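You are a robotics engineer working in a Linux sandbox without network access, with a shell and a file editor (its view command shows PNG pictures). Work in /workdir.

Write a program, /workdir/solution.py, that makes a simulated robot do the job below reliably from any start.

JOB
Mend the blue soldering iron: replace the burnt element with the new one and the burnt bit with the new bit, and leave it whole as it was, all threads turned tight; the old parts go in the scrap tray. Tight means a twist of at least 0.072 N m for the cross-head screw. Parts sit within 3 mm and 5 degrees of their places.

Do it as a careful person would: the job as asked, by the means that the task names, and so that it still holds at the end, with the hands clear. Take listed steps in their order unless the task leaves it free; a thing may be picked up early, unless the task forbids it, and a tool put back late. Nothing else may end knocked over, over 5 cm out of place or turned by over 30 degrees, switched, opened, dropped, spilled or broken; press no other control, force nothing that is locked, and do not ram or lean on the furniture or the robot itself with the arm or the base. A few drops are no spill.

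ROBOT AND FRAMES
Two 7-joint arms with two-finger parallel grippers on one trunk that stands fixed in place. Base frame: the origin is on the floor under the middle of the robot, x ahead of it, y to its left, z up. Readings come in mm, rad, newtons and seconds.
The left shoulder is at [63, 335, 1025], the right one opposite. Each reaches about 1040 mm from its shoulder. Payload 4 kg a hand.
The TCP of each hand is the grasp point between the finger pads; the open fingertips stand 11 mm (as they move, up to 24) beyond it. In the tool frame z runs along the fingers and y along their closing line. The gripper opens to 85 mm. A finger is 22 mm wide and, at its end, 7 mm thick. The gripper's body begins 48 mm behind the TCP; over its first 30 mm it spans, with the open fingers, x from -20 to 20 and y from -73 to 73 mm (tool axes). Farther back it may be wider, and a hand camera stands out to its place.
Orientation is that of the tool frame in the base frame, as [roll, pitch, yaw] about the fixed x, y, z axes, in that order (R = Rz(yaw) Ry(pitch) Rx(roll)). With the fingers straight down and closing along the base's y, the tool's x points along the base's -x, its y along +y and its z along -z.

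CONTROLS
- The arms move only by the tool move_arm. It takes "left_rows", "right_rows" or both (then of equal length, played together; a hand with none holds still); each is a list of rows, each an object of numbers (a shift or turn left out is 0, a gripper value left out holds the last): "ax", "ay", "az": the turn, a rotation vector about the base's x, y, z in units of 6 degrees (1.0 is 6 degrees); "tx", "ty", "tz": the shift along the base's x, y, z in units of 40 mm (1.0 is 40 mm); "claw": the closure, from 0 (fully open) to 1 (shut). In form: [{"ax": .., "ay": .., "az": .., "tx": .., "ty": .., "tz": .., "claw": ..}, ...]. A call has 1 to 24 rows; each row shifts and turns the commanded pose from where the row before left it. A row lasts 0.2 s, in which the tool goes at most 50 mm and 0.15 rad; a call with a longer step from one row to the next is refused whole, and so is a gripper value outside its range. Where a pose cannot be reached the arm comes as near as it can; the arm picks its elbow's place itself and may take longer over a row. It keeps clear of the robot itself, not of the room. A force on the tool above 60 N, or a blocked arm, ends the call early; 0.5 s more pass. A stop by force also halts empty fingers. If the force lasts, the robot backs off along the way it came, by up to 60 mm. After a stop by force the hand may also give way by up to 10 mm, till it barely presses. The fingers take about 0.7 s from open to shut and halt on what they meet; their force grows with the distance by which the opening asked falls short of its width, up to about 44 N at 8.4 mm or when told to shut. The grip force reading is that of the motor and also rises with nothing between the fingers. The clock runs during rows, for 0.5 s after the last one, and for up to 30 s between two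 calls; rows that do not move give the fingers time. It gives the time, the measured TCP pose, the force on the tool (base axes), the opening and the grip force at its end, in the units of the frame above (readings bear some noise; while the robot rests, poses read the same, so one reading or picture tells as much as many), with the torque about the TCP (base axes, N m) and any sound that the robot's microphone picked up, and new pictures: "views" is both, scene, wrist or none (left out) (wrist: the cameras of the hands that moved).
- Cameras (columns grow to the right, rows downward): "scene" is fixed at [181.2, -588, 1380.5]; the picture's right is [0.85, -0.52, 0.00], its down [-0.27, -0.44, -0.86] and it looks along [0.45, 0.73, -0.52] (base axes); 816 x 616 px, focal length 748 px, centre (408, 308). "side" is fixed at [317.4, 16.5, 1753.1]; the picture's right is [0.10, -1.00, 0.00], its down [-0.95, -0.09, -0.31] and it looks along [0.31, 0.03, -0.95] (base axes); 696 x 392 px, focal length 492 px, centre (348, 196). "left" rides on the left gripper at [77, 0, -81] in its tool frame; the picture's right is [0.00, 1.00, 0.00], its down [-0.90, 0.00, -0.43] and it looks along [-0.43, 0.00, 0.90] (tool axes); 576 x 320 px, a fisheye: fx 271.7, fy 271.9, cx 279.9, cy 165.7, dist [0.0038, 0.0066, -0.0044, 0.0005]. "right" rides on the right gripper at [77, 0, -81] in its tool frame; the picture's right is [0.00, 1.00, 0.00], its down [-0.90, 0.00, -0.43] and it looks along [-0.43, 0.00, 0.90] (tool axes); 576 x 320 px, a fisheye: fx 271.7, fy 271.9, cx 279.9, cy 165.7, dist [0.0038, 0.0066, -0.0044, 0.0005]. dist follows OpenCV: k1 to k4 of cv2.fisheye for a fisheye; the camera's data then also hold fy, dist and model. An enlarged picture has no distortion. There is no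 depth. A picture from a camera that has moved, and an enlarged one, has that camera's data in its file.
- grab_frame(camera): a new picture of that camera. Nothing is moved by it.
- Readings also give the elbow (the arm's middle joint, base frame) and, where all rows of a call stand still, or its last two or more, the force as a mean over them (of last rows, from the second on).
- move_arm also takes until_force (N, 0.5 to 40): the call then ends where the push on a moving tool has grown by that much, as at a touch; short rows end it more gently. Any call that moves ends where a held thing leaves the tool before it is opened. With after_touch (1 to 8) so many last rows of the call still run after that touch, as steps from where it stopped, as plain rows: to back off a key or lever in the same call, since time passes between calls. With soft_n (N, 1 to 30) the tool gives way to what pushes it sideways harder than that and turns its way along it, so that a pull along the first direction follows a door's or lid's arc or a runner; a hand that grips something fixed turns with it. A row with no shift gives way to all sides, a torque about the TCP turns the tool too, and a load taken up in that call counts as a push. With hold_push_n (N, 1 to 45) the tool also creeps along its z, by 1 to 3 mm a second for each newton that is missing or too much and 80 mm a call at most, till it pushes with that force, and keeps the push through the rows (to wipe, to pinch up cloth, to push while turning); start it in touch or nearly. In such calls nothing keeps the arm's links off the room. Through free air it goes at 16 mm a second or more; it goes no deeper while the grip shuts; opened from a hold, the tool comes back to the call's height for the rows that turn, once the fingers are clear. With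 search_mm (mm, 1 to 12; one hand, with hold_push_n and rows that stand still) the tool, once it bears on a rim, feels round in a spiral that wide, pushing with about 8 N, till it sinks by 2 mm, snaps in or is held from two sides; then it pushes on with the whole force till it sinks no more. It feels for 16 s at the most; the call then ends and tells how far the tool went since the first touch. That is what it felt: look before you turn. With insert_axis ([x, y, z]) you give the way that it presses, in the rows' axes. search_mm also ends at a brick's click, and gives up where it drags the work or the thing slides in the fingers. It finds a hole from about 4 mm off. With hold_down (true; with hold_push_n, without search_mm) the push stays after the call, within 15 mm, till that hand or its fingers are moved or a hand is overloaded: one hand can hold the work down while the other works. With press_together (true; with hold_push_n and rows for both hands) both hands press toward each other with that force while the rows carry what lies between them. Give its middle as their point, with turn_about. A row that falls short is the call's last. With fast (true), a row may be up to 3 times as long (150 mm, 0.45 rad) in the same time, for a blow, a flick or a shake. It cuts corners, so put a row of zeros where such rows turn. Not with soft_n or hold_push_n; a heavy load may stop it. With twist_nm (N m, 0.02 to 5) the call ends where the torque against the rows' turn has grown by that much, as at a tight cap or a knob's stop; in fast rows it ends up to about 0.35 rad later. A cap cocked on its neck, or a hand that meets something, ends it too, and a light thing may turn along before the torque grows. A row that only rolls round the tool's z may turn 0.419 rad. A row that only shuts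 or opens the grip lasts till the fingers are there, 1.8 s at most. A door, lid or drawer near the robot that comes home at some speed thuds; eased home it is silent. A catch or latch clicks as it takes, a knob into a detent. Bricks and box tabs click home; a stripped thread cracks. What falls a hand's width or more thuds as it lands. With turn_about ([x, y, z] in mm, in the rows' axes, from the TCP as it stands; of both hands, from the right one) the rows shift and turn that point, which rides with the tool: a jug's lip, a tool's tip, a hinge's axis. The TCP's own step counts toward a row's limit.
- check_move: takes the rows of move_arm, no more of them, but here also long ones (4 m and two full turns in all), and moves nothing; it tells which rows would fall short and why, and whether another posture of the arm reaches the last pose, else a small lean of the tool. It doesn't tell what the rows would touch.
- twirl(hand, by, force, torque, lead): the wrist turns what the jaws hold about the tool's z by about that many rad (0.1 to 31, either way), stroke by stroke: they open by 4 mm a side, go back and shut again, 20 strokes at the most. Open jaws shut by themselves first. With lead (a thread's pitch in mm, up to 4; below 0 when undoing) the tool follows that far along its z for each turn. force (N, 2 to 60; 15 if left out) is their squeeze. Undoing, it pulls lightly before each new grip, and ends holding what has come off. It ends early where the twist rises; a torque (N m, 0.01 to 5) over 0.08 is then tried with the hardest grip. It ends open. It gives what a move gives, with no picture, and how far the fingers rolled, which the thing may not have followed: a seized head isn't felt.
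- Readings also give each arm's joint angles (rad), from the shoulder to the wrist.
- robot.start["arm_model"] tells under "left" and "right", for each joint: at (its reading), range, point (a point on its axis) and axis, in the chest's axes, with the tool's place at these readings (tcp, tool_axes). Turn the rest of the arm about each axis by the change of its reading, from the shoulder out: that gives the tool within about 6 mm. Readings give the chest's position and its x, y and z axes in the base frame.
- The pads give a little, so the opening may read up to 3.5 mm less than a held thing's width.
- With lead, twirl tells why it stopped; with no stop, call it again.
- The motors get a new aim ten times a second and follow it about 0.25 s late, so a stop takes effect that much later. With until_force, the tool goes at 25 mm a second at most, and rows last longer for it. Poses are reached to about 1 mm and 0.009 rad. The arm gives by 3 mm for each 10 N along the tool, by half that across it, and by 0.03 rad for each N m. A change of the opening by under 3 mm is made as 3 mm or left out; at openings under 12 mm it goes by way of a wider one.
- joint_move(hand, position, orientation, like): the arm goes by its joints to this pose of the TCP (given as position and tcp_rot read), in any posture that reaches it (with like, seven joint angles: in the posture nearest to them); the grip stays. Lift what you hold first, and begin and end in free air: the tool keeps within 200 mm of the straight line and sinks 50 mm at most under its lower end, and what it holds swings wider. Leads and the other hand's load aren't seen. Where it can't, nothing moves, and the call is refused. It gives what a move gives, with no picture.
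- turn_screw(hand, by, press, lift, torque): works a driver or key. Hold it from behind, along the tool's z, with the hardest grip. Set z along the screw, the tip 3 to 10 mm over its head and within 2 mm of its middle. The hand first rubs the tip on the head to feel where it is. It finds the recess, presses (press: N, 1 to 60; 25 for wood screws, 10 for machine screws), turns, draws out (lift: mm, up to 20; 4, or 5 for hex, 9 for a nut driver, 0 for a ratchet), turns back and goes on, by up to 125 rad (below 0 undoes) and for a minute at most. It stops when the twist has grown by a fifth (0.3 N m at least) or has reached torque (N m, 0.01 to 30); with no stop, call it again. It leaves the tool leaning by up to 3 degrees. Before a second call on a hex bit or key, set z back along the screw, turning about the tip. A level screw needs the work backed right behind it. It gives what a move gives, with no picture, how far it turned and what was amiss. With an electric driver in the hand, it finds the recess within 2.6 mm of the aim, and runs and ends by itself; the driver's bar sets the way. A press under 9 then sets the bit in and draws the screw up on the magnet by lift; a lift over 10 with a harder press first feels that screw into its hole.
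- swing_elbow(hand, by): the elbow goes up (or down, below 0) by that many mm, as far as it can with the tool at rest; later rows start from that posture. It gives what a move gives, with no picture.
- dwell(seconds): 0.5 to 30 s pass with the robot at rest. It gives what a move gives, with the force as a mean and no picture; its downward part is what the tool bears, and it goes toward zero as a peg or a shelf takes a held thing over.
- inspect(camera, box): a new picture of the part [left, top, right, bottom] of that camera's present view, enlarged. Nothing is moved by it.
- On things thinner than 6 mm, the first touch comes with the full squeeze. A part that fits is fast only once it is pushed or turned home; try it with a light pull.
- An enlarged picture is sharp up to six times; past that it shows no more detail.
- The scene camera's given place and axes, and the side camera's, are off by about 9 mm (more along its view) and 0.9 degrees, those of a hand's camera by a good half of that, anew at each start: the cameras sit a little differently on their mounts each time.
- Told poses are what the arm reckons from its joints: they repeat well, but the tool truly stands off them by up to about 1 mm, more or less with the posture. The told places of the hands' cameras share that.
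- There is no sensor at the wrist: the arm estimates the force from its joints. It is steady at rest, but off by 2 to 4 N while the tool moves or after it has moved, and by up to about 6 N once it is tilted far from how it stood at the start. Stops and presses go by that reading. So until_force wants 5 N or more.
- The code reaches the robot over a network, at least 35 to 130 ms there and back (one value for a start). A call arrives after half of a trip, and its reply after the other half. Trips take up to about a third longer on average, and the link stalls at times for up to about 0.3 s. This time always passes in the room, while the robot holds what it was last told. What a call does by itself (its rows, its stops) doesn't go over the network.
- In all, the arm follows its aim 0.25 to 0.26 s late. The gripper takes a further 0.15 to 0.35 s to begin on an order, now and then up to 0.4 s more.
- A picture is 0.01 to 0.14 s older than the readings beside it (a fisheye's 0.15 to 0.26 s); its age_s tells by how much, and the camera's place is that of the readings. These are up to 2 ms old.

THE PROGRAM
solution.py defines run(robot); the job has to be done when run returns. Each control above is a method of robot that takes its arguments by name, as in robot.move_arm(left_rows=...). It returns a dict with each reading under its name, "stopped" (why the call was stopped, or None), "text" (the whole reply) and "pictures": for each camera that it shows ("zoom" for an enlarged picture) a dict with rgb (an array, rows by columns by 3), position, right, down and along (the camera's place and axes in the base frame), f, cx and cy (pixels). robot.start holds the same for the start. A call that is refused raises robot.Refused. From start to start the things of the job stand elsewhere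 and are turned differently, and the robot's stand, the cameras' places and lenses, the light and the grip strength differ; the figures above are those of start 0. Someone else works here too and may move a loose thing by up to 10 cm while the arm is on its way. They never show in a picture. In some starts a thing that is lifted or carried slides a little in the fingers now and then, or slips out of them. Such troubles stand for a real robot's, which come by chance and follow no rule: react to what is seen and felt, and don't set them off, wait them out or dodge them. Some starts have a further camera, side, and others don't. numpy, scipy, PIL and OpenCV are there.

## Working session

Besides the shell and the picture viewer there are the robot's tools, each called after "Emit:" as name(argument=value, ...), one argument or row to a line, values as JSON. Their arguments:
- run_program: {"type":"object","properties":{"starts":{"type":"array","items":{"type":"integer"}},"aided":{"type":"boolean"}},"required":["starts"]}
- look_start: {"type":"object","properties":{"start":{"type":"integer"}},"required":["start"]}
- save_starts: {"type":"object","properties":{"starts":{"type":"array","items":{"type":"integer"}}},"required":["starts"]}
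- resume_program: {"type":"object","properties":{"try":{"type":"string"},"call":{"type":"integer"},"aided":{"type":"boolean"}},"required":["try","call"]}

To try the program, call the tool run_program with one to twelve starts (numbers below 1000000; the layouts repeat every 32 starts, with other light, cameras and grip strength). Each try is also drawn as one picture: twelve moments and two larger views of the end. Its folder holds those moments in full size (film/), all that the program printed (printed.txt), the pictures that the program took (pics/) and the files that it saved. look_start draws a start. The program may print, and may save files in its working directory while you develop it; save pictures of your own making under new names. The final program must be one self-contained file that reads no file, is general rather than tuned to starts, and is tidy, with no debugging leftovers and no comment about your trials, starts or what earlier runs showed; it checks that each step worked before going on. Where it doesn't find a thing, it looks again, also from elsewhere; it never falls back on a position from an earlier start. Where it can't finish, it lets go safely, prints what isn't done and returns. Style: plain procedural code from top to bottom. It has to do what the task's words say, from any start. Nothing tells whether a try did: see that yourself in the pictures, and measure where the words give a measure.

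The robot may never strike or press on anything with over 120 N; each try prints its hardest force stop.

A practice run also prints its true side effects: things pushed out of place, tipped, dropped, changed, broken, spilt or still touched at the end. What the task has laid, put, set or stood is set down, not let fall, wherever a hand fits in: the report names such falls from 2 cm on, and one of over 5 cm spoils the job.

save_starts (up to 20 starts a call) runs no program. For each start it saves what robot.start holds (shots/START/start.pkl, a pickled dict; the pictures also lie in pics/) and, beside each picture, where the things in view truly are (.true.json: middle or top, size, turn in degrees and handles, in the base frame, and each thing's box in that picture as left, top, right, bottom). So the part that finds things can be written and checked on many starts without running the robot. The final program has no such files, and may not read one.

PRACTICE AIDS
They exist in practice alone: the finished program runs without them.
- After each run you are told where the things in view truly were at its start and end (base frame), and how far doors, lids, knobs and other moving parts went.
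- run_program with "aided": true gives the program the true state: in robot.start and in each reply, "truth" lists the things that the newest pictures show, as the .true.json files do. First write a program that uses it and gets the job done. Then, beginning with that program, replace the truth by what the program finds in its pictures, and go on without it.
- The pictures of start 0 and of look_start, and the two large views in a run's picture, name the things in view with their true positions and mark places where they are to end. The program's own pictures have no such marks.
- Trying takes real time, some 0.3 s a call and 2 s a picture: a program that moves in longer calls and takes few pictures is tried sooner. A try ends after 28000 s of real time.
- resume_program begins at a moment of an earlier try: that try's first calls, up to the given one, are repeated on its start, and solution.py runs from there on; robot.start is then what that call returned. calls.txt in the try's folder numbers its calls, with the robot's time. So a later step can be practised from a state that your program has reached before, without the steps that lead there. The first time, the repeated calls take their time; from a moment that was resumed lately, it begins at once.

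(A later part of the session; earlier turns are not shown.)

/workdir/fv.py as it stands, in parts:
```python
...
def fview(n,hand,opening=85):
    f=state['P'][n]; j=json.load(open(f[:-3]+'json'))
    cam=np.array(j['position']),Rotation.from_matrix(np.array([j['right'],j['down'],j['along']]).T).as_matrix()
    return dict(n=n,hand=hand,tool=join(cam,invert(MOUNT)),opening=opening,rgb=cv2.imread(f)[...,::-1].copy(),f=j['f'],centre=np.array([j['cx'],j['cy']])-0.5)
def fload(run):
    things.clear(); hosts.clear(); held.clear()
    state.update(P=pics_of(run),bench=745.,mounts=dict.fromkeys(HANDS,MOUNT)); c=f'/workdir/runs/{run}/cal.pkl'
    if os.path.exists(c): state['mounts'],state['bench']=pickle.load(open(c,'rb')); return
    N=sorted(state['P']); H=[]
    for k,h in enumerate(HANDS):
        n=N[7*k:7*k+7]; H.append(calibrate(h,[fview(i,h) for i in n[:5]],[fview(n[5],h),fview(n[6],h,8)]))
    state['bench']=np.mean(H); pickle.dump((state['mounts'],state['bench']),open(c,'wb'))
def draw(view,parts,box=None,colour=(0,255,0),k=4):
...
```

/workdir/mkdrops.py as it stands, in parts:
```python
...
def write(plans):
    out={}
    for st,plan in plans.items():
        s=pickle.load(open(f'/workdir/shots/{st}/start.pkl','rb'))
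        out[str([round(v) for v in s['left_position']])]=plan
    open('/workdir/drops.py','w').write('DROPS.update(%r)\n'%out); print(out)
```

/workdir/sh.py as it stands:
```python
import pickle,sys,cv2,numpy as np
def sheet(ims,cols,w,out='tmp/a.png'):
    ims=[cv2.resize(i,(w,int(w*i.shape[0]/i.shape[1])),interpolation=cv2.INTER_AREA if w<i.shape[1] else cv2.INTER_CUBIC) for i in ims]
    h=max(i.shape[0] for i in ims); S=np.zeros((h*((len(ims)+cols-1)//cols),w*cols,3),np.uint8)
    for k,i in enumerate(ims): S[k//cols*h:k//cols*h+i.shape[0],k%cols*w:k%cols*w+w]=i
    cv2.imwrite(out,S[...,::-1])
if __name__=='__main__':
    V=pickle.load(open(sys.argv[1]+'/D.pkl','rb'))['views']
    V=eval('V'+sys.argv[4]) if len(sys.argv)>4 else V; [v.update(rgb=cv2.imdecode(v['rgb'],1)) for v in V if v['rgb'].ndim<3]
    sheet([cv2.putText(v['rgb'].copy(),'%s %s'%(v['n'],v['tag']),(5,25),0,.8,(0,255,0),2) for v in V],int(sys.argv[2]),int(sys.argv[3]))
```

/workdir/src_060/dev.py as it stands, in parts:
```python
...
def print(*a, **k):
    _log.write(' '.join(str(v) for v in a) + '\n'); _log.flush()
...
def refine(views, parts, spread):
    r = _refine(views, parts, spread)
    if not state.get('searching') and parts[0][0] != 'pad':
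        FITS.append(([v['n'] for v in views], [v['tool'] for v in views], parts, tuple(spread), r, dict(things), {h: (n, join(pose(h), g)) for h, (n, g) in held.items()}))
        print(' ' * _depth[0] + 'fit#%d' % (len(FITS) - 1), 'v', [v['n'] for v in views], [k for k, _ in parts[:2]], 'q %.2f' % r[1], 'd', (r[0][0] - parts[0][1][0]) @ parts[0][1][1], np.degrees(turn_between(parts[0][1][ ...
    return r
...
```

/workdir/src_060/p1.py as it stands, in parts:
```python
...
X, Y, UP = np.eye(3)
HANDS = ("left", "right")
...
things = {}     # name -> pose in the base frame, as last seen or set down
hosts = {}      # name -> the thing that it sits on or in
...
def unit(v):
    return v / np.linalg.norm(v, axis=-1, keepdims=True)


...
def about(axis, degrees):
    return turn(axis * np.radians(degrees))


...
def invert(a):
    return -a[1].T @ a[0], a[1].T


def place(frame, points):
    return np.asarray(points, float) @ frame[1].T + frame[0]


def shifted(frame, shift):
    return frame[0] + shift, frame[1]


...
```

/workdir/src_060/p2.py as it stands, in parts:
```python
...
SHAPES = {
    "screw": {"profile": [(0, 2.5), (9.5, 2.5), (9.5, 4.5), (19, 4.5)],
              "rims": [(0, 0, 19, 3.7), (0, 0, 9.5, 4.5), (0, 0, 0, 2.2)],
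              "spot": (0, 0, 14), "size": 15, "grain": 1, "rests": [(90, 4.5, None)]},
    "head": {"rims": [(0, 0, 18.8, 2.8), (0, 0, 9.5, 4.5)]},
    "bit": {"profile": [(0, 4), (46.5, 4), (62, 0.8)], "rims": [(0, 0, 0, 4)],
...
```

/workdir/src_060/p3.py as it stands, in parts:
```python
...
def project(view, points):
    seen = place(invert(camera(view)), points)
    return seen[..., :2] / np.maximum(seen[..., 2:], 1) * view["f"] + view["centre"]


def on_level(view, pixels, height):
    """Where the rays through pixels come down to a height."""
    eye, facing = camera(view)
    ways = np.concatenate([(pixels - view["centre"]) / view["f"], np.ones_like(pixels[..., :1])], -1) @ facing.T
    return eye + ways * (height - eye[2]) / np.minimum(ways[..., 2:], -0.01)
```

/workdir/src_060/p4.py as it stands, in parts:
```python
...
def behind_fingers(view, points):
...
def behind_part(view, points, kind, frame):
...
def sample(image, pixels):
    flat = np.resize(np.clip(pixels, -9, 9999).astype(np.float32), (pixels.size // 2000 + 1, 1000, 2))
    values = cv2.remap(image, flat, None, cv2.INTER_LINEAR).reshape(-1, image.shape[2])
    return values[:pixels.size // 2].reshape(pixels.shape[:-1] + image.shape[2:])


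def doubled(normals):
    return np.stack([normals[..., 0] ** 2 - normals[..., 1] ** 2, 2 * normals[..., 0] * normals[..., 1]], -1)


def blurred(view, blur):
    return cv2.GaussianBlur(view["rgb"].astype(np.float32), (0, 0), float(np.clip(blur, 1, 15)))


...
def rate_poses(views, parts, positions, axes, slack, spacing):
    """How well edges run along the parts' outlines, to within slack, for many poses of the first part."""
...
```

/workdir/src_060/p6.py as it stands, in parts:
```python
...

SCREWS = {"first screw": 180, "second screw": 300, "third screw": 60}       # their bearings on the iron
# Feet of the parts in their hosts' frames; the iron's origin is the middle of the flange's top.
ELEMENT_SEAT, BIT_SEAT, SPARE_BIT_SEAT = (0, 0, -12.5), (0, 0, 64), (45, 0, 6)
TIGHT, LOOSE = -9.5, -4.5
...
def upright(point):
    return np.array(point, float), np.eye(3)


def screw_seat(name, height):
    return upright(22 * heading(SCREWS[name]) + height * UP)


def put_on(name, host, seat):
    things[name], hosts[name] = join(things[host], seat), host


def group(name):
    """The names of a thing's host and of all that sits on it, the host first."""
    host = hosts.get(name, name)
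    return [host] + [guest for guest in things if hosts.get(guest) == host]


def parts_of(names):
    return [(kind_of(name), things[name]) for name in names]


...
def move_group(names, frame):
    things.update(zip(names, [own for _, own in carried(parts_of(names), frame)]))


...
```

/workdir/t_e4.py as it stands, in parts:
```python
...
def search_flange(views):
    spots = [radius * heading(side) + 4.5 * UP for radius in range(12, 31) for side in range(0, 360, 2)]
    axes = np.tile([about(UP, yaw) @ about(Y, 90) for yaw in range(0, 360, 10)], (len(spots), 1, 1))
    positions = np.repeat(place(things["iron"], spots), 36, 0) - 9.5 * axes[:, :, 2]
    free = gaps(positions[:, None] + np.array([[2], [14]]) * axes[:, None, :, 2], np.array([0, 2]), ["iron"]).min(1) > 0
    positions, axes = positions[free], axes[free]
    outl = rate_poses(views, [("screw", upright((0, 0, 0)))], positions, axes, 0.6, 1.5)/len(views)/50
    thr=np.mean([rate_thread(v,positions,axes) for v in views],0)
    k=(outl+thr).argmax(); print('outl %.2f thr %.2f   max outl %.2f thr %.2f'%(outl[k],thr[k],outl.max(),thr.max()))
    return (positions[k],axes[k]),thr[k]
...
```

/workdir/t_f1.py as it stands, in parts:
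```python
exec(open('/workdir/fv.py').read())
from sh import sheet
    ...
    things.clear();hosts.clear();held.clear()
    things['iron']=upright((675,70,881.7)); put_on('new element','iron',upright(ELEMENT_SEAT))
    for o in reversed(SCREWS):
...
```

View /workdir/tmp/a.png

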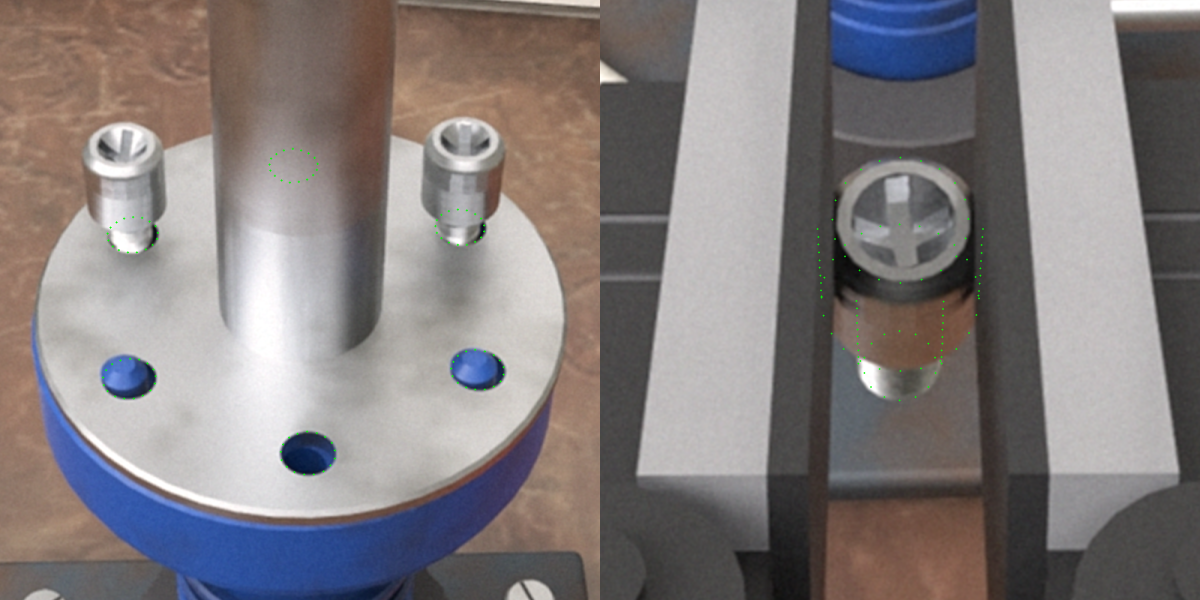

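```bash
cd /workdir; for d in runs/05[2-9]_* runs/06*; do f=$(ls -tr $d/pics | head -1); l=$(ls -t $d/pics | head -1); echo $d $(stat -c %w $d | cut -c9-19) sol $(stat -c %y $d/solution.py | cut -c12-19) first $(stat -c %y $d/pics/$f | cut -c12-19) last $(stat -c %y $d/pics/$l | cut -c12-19) film $(stat -c %y $d/film.png | cut -c12-19) calls $(wc -l < $d/calls.txt); done; uptime; ps aux --sort=-%cpu | head -5 | cut -c1-150
```

```text
runs/052_start1011 03 11:41:37 sol 09:56:14 first last film 00:00:00 calls 579
runs/053_start1010 03 11:41:42 sol 10:17:06 first last film 00:00:00 calls 1145
runs/053_start1011 03 11:41:42 sol 10:17:07 first last film 00:00:00 calls 1193
runs/053_start25 03 11:41:42 sol 10:17:06 first last film 00:00:00 calls 1239
runs/053_start30 03 11:41:42 sol 10:17:07 first last film 00:00:00 calls 1131
runs/054_start1013 03 11:43:31 sol 11:43:31 first 00:00:00 last 00:00:00 film 00:00:00 calls 1178
runs/054_start1014 03 11:43:27 sol 11:43:27 first 00:00:00 last 00:00:00 film 00:00:00 calls 1141
runs/054_start1015 03 11:43:28 sol 11:43:28 first 00:00:00 last 00:00:00 film 00:00:00 calls 1144
runs/054_start1016 03 11:43:27 sol 11:43:27 first 00:00:00 last 00:00:00 film 00:00:00 calls 1143
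runs/055_start1017 03 12:40:35 sol 12:40:35 first 00:00:00 last 00:00:00 film 00:00:00 calls 1186
runs/055_start1018 03 12:40:35 sol 12:40:35 first 00:00:00 last 00:00:00 film 00:00:00 calls 1293
runs/055_start1019 03 12:40:35 sol 12:40:35 first 00:00:00 last 00:00:00 film 00:00:00 calls 1147
runs/055_start1020 03 12:40:35 sol 12:40:35 first 00:00:00 last 00:00:00 film 00:00:00 calls 1878
runs/056_start1020 03 15:04:28 sol 15:04:28 first 00:00:00 last 00:00:00 film 00:00:00 calls 237
runs/056_start28 03 15:04:27 sol 15:04:27 first 00:00:00 last 00:00:00 film 00:00:00 calls 246
runs/057_start1021 03 15:37:16 sol 15:37:16 first 00:00:00 last 00:00:00 film 00:00:00 calls 1114
runs/057_start1022 03 15:37:16 sol 15:37:16 first 00:00:00 last 00:00:00 film 00:00:00 calls 1325
runs/057_start1023 03 15:37:16 sol 15:37:16 first 00:00:00 last 00:00:00 film 00:00:00 calls 1125
runs/057_start1024 03 15:37:16 sol 15:37:16 first 00:00:00 last 00:00:00 film 00:00:00 calls 1166
runs/058_start1025 03 19:58:00 sol 19:58:00 first 00:00:00 last 00:00:00 film 00:00:00 calls 1271
runs/058_start1026 03 19:58:00 sol 19:58:00 first 00:00:00 last 00:00:00 film 00:00:00 calls 1231
runs/058_start1027 03 19:58:00 sol 19:58:00 first 00:00:00 last 00:00:00 film 00:00:00 calls 5892
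runs/058_start1028 03 19:58:00 sol 19:58:00 first 00:00:00 last 00:00:00 film 00:00:00 calls 1244
runs/059_start1027 03 22:33:32 sol 22:33:32 first 00:00:00 last 00:00:00 film 00:00:00 calls 746
runs/060_start1027 03 22:53:02 sol 22:53:02 first 00:00:00 last 00:00:00 film 00:00:00 calls 791
runs/061_start1029 03 22:56:03 sol 22:56:03 first 00:00:00 last 00:00:00 film 00:00:00 calls 1169
runs/061_start1030 03 22:56:04 sol 22:56:04 first 00:00:00 last 00:00:00 film 00:00:00 calls 1188
runs/061_start1031 03 22:56:04 sol 22:56:04 first 00:00:00 last 00:00:00 film 00:00:00 calls 1192
runs/061_start1032 03 22:56:03 sol 22:56:03 first 00:00:00 last 00:00:00 film 00:00:00 calls 3515
 00:38:20 up 12:58,  0 users,  load average: 0.40, 0.16, 0.12
USER       PID %CPU %MEM    VSZ   RSS TTY      STAT START   TIME COMMAND
agent     7407  5.9  0.0   5504  2784 ?        S    00:38   0:00 bash /dev/fd/3
root      6156  0.3  0.0      0     0 ?        I    Jan03   0:26 [kdamond.0]
root         1  0.3  0.3  65356 13136 ?        S<Ll Jan03   2:37 /process_api --firecracker-init --addr 0.0.0.0:2024 --max-ws-buffer-size 32768 --blocls: cannot access 'runs/052_start1011/pics': No such file or directory
ls: cannot access 'runs/052_start1011/pics': No such file or directory
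stat: cannot statx 'runs/052_start1011/pics/': No such file or directory
stat: cannot statx 'runs/052_start1011/pics/': No such file or directory
ls: cannot access 'runs/053_start1010/pics': No such file or directory
ls: cannot access 'runs/053_start1010/pics': No such file or directory
stat: cannot statx 'runs/053_start1010/pics/': No such file or directory
stat: cannot statx 'runs/053_start1010/pics/': No such file or directory
ls: cannot access 'runs/053_start1011/pics': No such file or directory
ls: cannot access 'runs/053_start1011/pics': No such file or directory
stat: cannot statx 'runs/053_start1011/pics/': No such file or directory
stat: cannot statx 'runs/053_start1011/pics/': No such file or directory
ls: cannot access 'runs/053_start25/pics': No such file or directory
ls: cannot access 'runs/053_start25/pics': No such file or directory
stat: cannot statx 'runs/053_start25/pics/': No such file or directory
stat: cannot statx 'runs/053_start25/pics/': No such file or directory
ls: cannot access 'runs/053_start30/pics': No such file or directory
ls: cannot access 'runs/053_start30/pics': No such file or directory
stat: cannot statx 'runs/053_start30/pics/': No such file or directory
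stat: cannot statx 'runs/053_start30/pics/': No such file or directory
```

```bash
cd /workdir && cat > t_f2.py <<'EOF'
exec(open('/workdir/fv.py').read())
from sh import sheet
_em=edge_map
def edge_map(view,blur): return _em(view,blur)*view.get('mask',1)
def plain_flange(view):
    points = on_level(view, np.dstack(np.meshgrid(*map(np.arange, view["rgb"].shape[1::-1]))), things["iron"][0][2])
    spots = place(invert(things["iron"]), points)[..., :2]
    plain = np.linalg.norm(spots, axis=2) < 29
    for x, y, _, radius in SHAPES["holes"]["rims"]:
        plain &= np.linalg.norm(spots - (x, y), axis=2) > radius + 0.3
    for kind, frame in parts_of(group("iron")):
        plain[plain] = ~behind_part(view, points[plain], kind, shifted(frame,-1.5*UP*(kind=='element')))
    return cv2.erode(plain.astype(np.float32), np.ones((11, 11)))[..., None]
def rate_thread(view, positions, axes):
    points = positions[:, None] + [(-2, y, z) for y in (-1.2, 0, 1.2) for z in np.arange(1.5, 8.5, 0.7)] @ np.swapaxes(axes, 1, 2)
    pixels = project(view, points)
    ridges = unit(project(view, points + axes[:, None, :, 1]) - pixels)
    return -(sample(edge_map(view, 1), pixels) * doubled(ridges)).sum(2).mean(1)
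def search_flange(views):
    spots = [(x,y,4.5) for x in range(-29,30) for y in range(-29,30) if 11<np.hypot(x,y)<30 and (x+y)%2]
    axes = np.tile([about(UP, yaw) @ about(Y, 90) for yaw in range(0, 360, 10)], (len(spots), 1, 1))
    positions = np.repeat(place(things["iron"], spots), 36, 0) - 14 * axes[:, :, 2]
    outl = rate_poses(views, [("screw", upright((0, 0, 0)))], positions, axes, 0.6, 1.5)/len(views)/50
    keep=np.argsort(-outl)[:3000]; outl,positions,axes=outl[keep],positions[keep],axes[keep]
    thr=np.mean([rate_thread(v,positions,axes) for v in views],0)
    k=(outl+thr).argmax(); print('   outl %.2f thr %.2f   max outl %.2f thr %.2f'%(outl[k],thr[k],outl.max(),thr.max()), positions[0]-positions[k],axes[0][:,2]@axes[k][:,2])
    return (positions[k],axes[k]),thr[k]
ims=[]
for run,L in (('058_start1027',((724,'right',1),(728,'right',1),(700,'right',1),(684,'left',1))),('061_start1032',((743,'left',2),(747,'left',2),(724,'left',2),(706,'right',2)))):
  fload(run)
  for n,h,S in L:
    things.clear();hosts.clear()
    things['iron']=upright((675,70,881)); put_on('new element','iron',upright(ELEMENT_SEAT))
    for o in ['third screw','second screw'][:S]: put_on(o,'iron',screw_seat(o,LOOSE))
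    best=max(((refine([fview(n,hh,17)],parts_of(group('iron')),(2,2,2,0,0,0.7)),hh) for hh in HANDS),key=lambda e:-np.linalg.norm(e[0][0][0]-things['iron'][0])); (f,q),h=best
    v=fview(n,h,17); move_group(group('iron'),f); v['mask']=plain_flange(v)
    t=time.time(); s,q=search_flange([v]); print(n,h,f[0],place(s,9.5*UP)-f[0],s[1][:,2],q,time.time()-t)
    v['rgb']=(v['rgb']*(0.55+0.45*v['mask'])).astype(np.uint8)
    ims.append(draw(v,[('screw',s)],box=(f[0],200),k=2))
sheet(ims,4,480)
EOF
time python t_f2.py
```

```text
   outl 0.11 thr 0.44   max outl 0.46 thr 0.44 [13.82 -5.57  0.  ] 0.1736481776669307
724 right [675.6   69.7  881.78] [14.98  0.41  4.5 ] [-0. -1.  0.] 0.44134452412506064 0.6954712867736816
   outl 0.39 thr 0.15   max outl 0.39 thr 0.40 [0. 0. 0.] 1.0
728 right [675.34  69.95 881.69] [19.51  1.93  4.5 ] [-1.  0.  0.] 0.15404734910167897 0.7289013862609863
   outl 0.27 thr 0.01   max outl 0.27 thr 0.17 [0. 0. 0.] 1.0
700 right [676.64  70.01 879.45] [14.22  0.43  4.5 ] [ 0.17 -0.98  0.  ] 0.006941003171337396 0.6686151027679443
   outl 0.07 thr 0.00   max outl 0.07 thr 0.02 [0. 0. 0.] 0.9999999999999998
684 left [673.77  69.55 880.54] [-3.72 15.58  4.5 ] [0.17 0.98 0.  ] 0.0 0.6716032028198242
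   outl 0.12 thr 0.22   max outl 0.38 thr 0.22 [ 6.08 -8.12  0.  ] -3.290813860454549e-16
743 left [674.65  69.34 880.53] [-23.93   9.16   4.5 ] [ 0.87 -0.5   0.  ] 0.2168715674597069 0.6585960388183594
   outl 0.19 thr 0.24   max outl 0.38 thr 0.26 [ 6.07 -8.12  0.  ] -3.290813860454549e-16
747 left [673.97  69.01 880.62] [-23.93   9.15   4.5 ] [ 0.87 -0.5   0.  ] 0.2382564833777131 0.6801741123199463
   outl 0.13 thr 0.00   max outl 0.13 thr 0.03 [0. 0. 0.] 1.0000000000000002
724 left [674.93  69.05 880.03] [-2.11 -9.59  4.5 ] [-0.17 -0.98  0.  ] 0.0 0.7226114273071289
   outl 0.21 thr 0.02   max outl 0.21 thr 0.13 [0. 0. 0.] 1.0
706 right [674.6  70.8 881.4] [ -2.42 -28.99   4.5 ] [1. 0. 0.] 0.015701786232548844 0.7085793018341064
real	0m12.505s
user	0m11.207s
sys	0m0.960s
```

View /workdir/tmp/a.png

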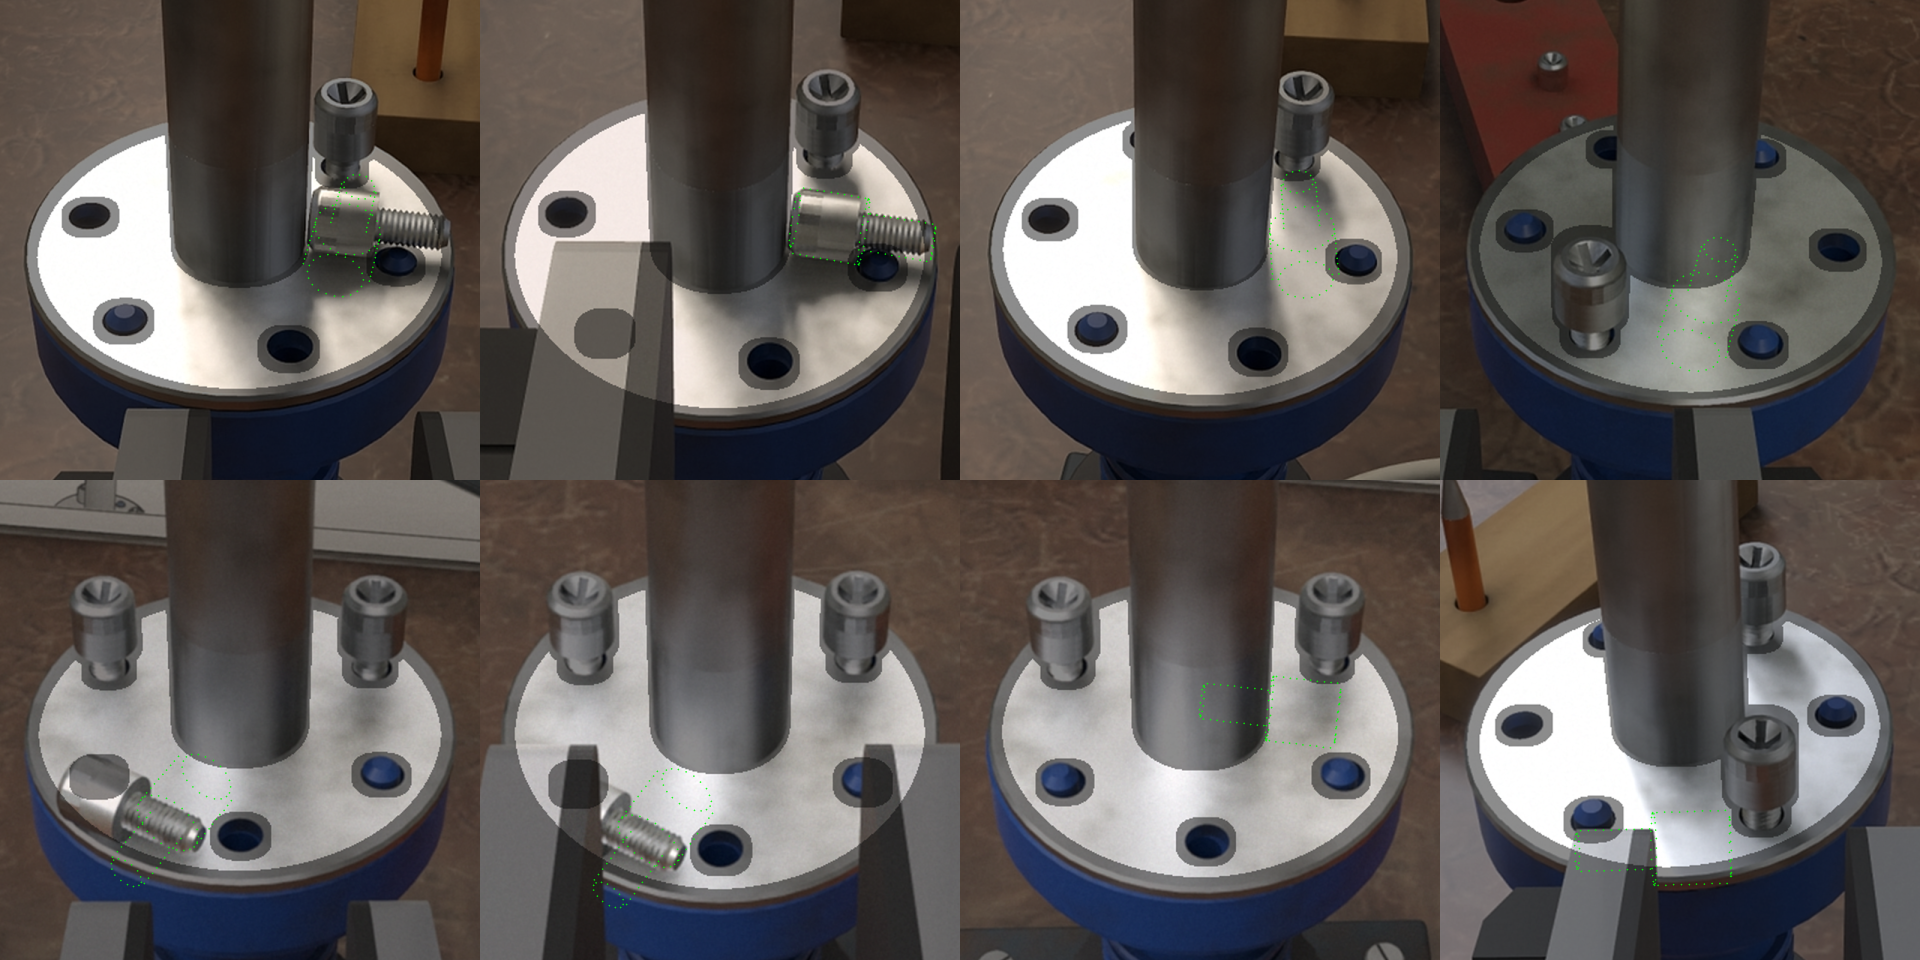

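```bash
cd /workdir && python - <<'EOF'
s=open('t_f2.py').read()
s=s.replace("""    return cv2.erode(plain.astype(np.float32), np.ones((11, 11)))[..., None]""","""    plain[plain] = ~behind_fingers(view, points[plain])
    detail = cv2.GaussianBlur(np.abs(np.log((blurred(view, 1) + 20) / (blurred(view, 2.5) + 20)).mean(2)), (0, 0), 2)
    print('   median', np.median(detail[plain]))
    return cv2.erode(plain.astype(np.float32), np.ones((11, 11)))[..., None] * (detail > 0.006+2*np.median(detail[plain]))[..., None]""")
s=s.replace("k=(outl+thr).argmax()","k=outl.argmax()").replace("if 11<np.hypot","if 13<np.hypot")
open('t_f2.py','w').write(s)
EOF
time python t_f2.py
```

```text
   median 0.0048405924
   outl 0.46 thr -0.02   max outl 0.46 thr 0.40 [0. 0. 0.] 1.0000000000000002
724 right [675.6   69.7  881.78] [19.44  2.69  4.5 ] [-0.98 -0.17  0.  ] -0.019941815422178197 0.6688957214355469
   median 0.008058231
   outl 0.38 thr 0.15   max outl 0.38 thr 0.32 [0. 0. 0.] 1.0
728 right [675.34  69.95 881.69] [19.51  1.93  4.5 ] [-1.  0.  0.] 0.15404734910167897 0.6786460876464844
   median 0.0030209983
   outl 0.18 thr -0.00   max outl 0.18 thr 0.11 [0. 0. 0.] 1.0000000000000002
700 right [676.64  70.01 879.45] [20.43 -8.22  4.5 ] [-0.98 -0.17  0.  ] -0.00013857128780852675 0.6697516441345215
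   median 0.0044578942
   outl 0.02 thr 0.00   max outl 0.02 thr 0.00 [0. 0. 0.] 1.0000000000000002
684 left [673.77  69.55 880.54] [16.48 15.75  4.5 ] [-0.98 -0.17  0.  ] 0.0 0.626258373260498
   median 0.004975081
   outl 0.38 thr -0.18   max outl 0.38 thr 0.22 [0. 0. 0.] 1.0000000000000002
743 left [674.65  69.34 880.53] [-21.33  14.02   4.5 ] [0.5  0.87 0.  ] -0.18478354111751513 0.6858818531036377
   median 0.004551412
   outl 0.38 thr -0.20   max outl 0.38 thr 0.26 [0. 0. 0.] 1.0000000000000002
747 left [673.97  69.01 880.62] [-21.34  14.01   4.5 ] [0.5  0.87 0.  ] -0.2030331499508466 0.7076025009155273
   median 0.0037081675
   outl 0.10 thr 0.00   max outl 0.10 thr 0.01 [0. 0. 0.] 1.0000000000000002
724 left [674.93  69.05 880.03] [ 10.97 -20.49   4.5 ] [-0.17 -0.98  0.  ] 0.0005364834304974477 0.772296667098999
   median 0.003346229
   outl 0.17 thr 0.00   max outl 0.17 thr 0.08 [0. 0. 0.] 1.0
706 right [674.6  70.8 881.4] [ -2.43 -26.02   4.5 ] [-1.  0.  0.] 0.0 0.6224427223205566
real	0m13.005s
user	0m11.440s
sys	0m1.130s
```

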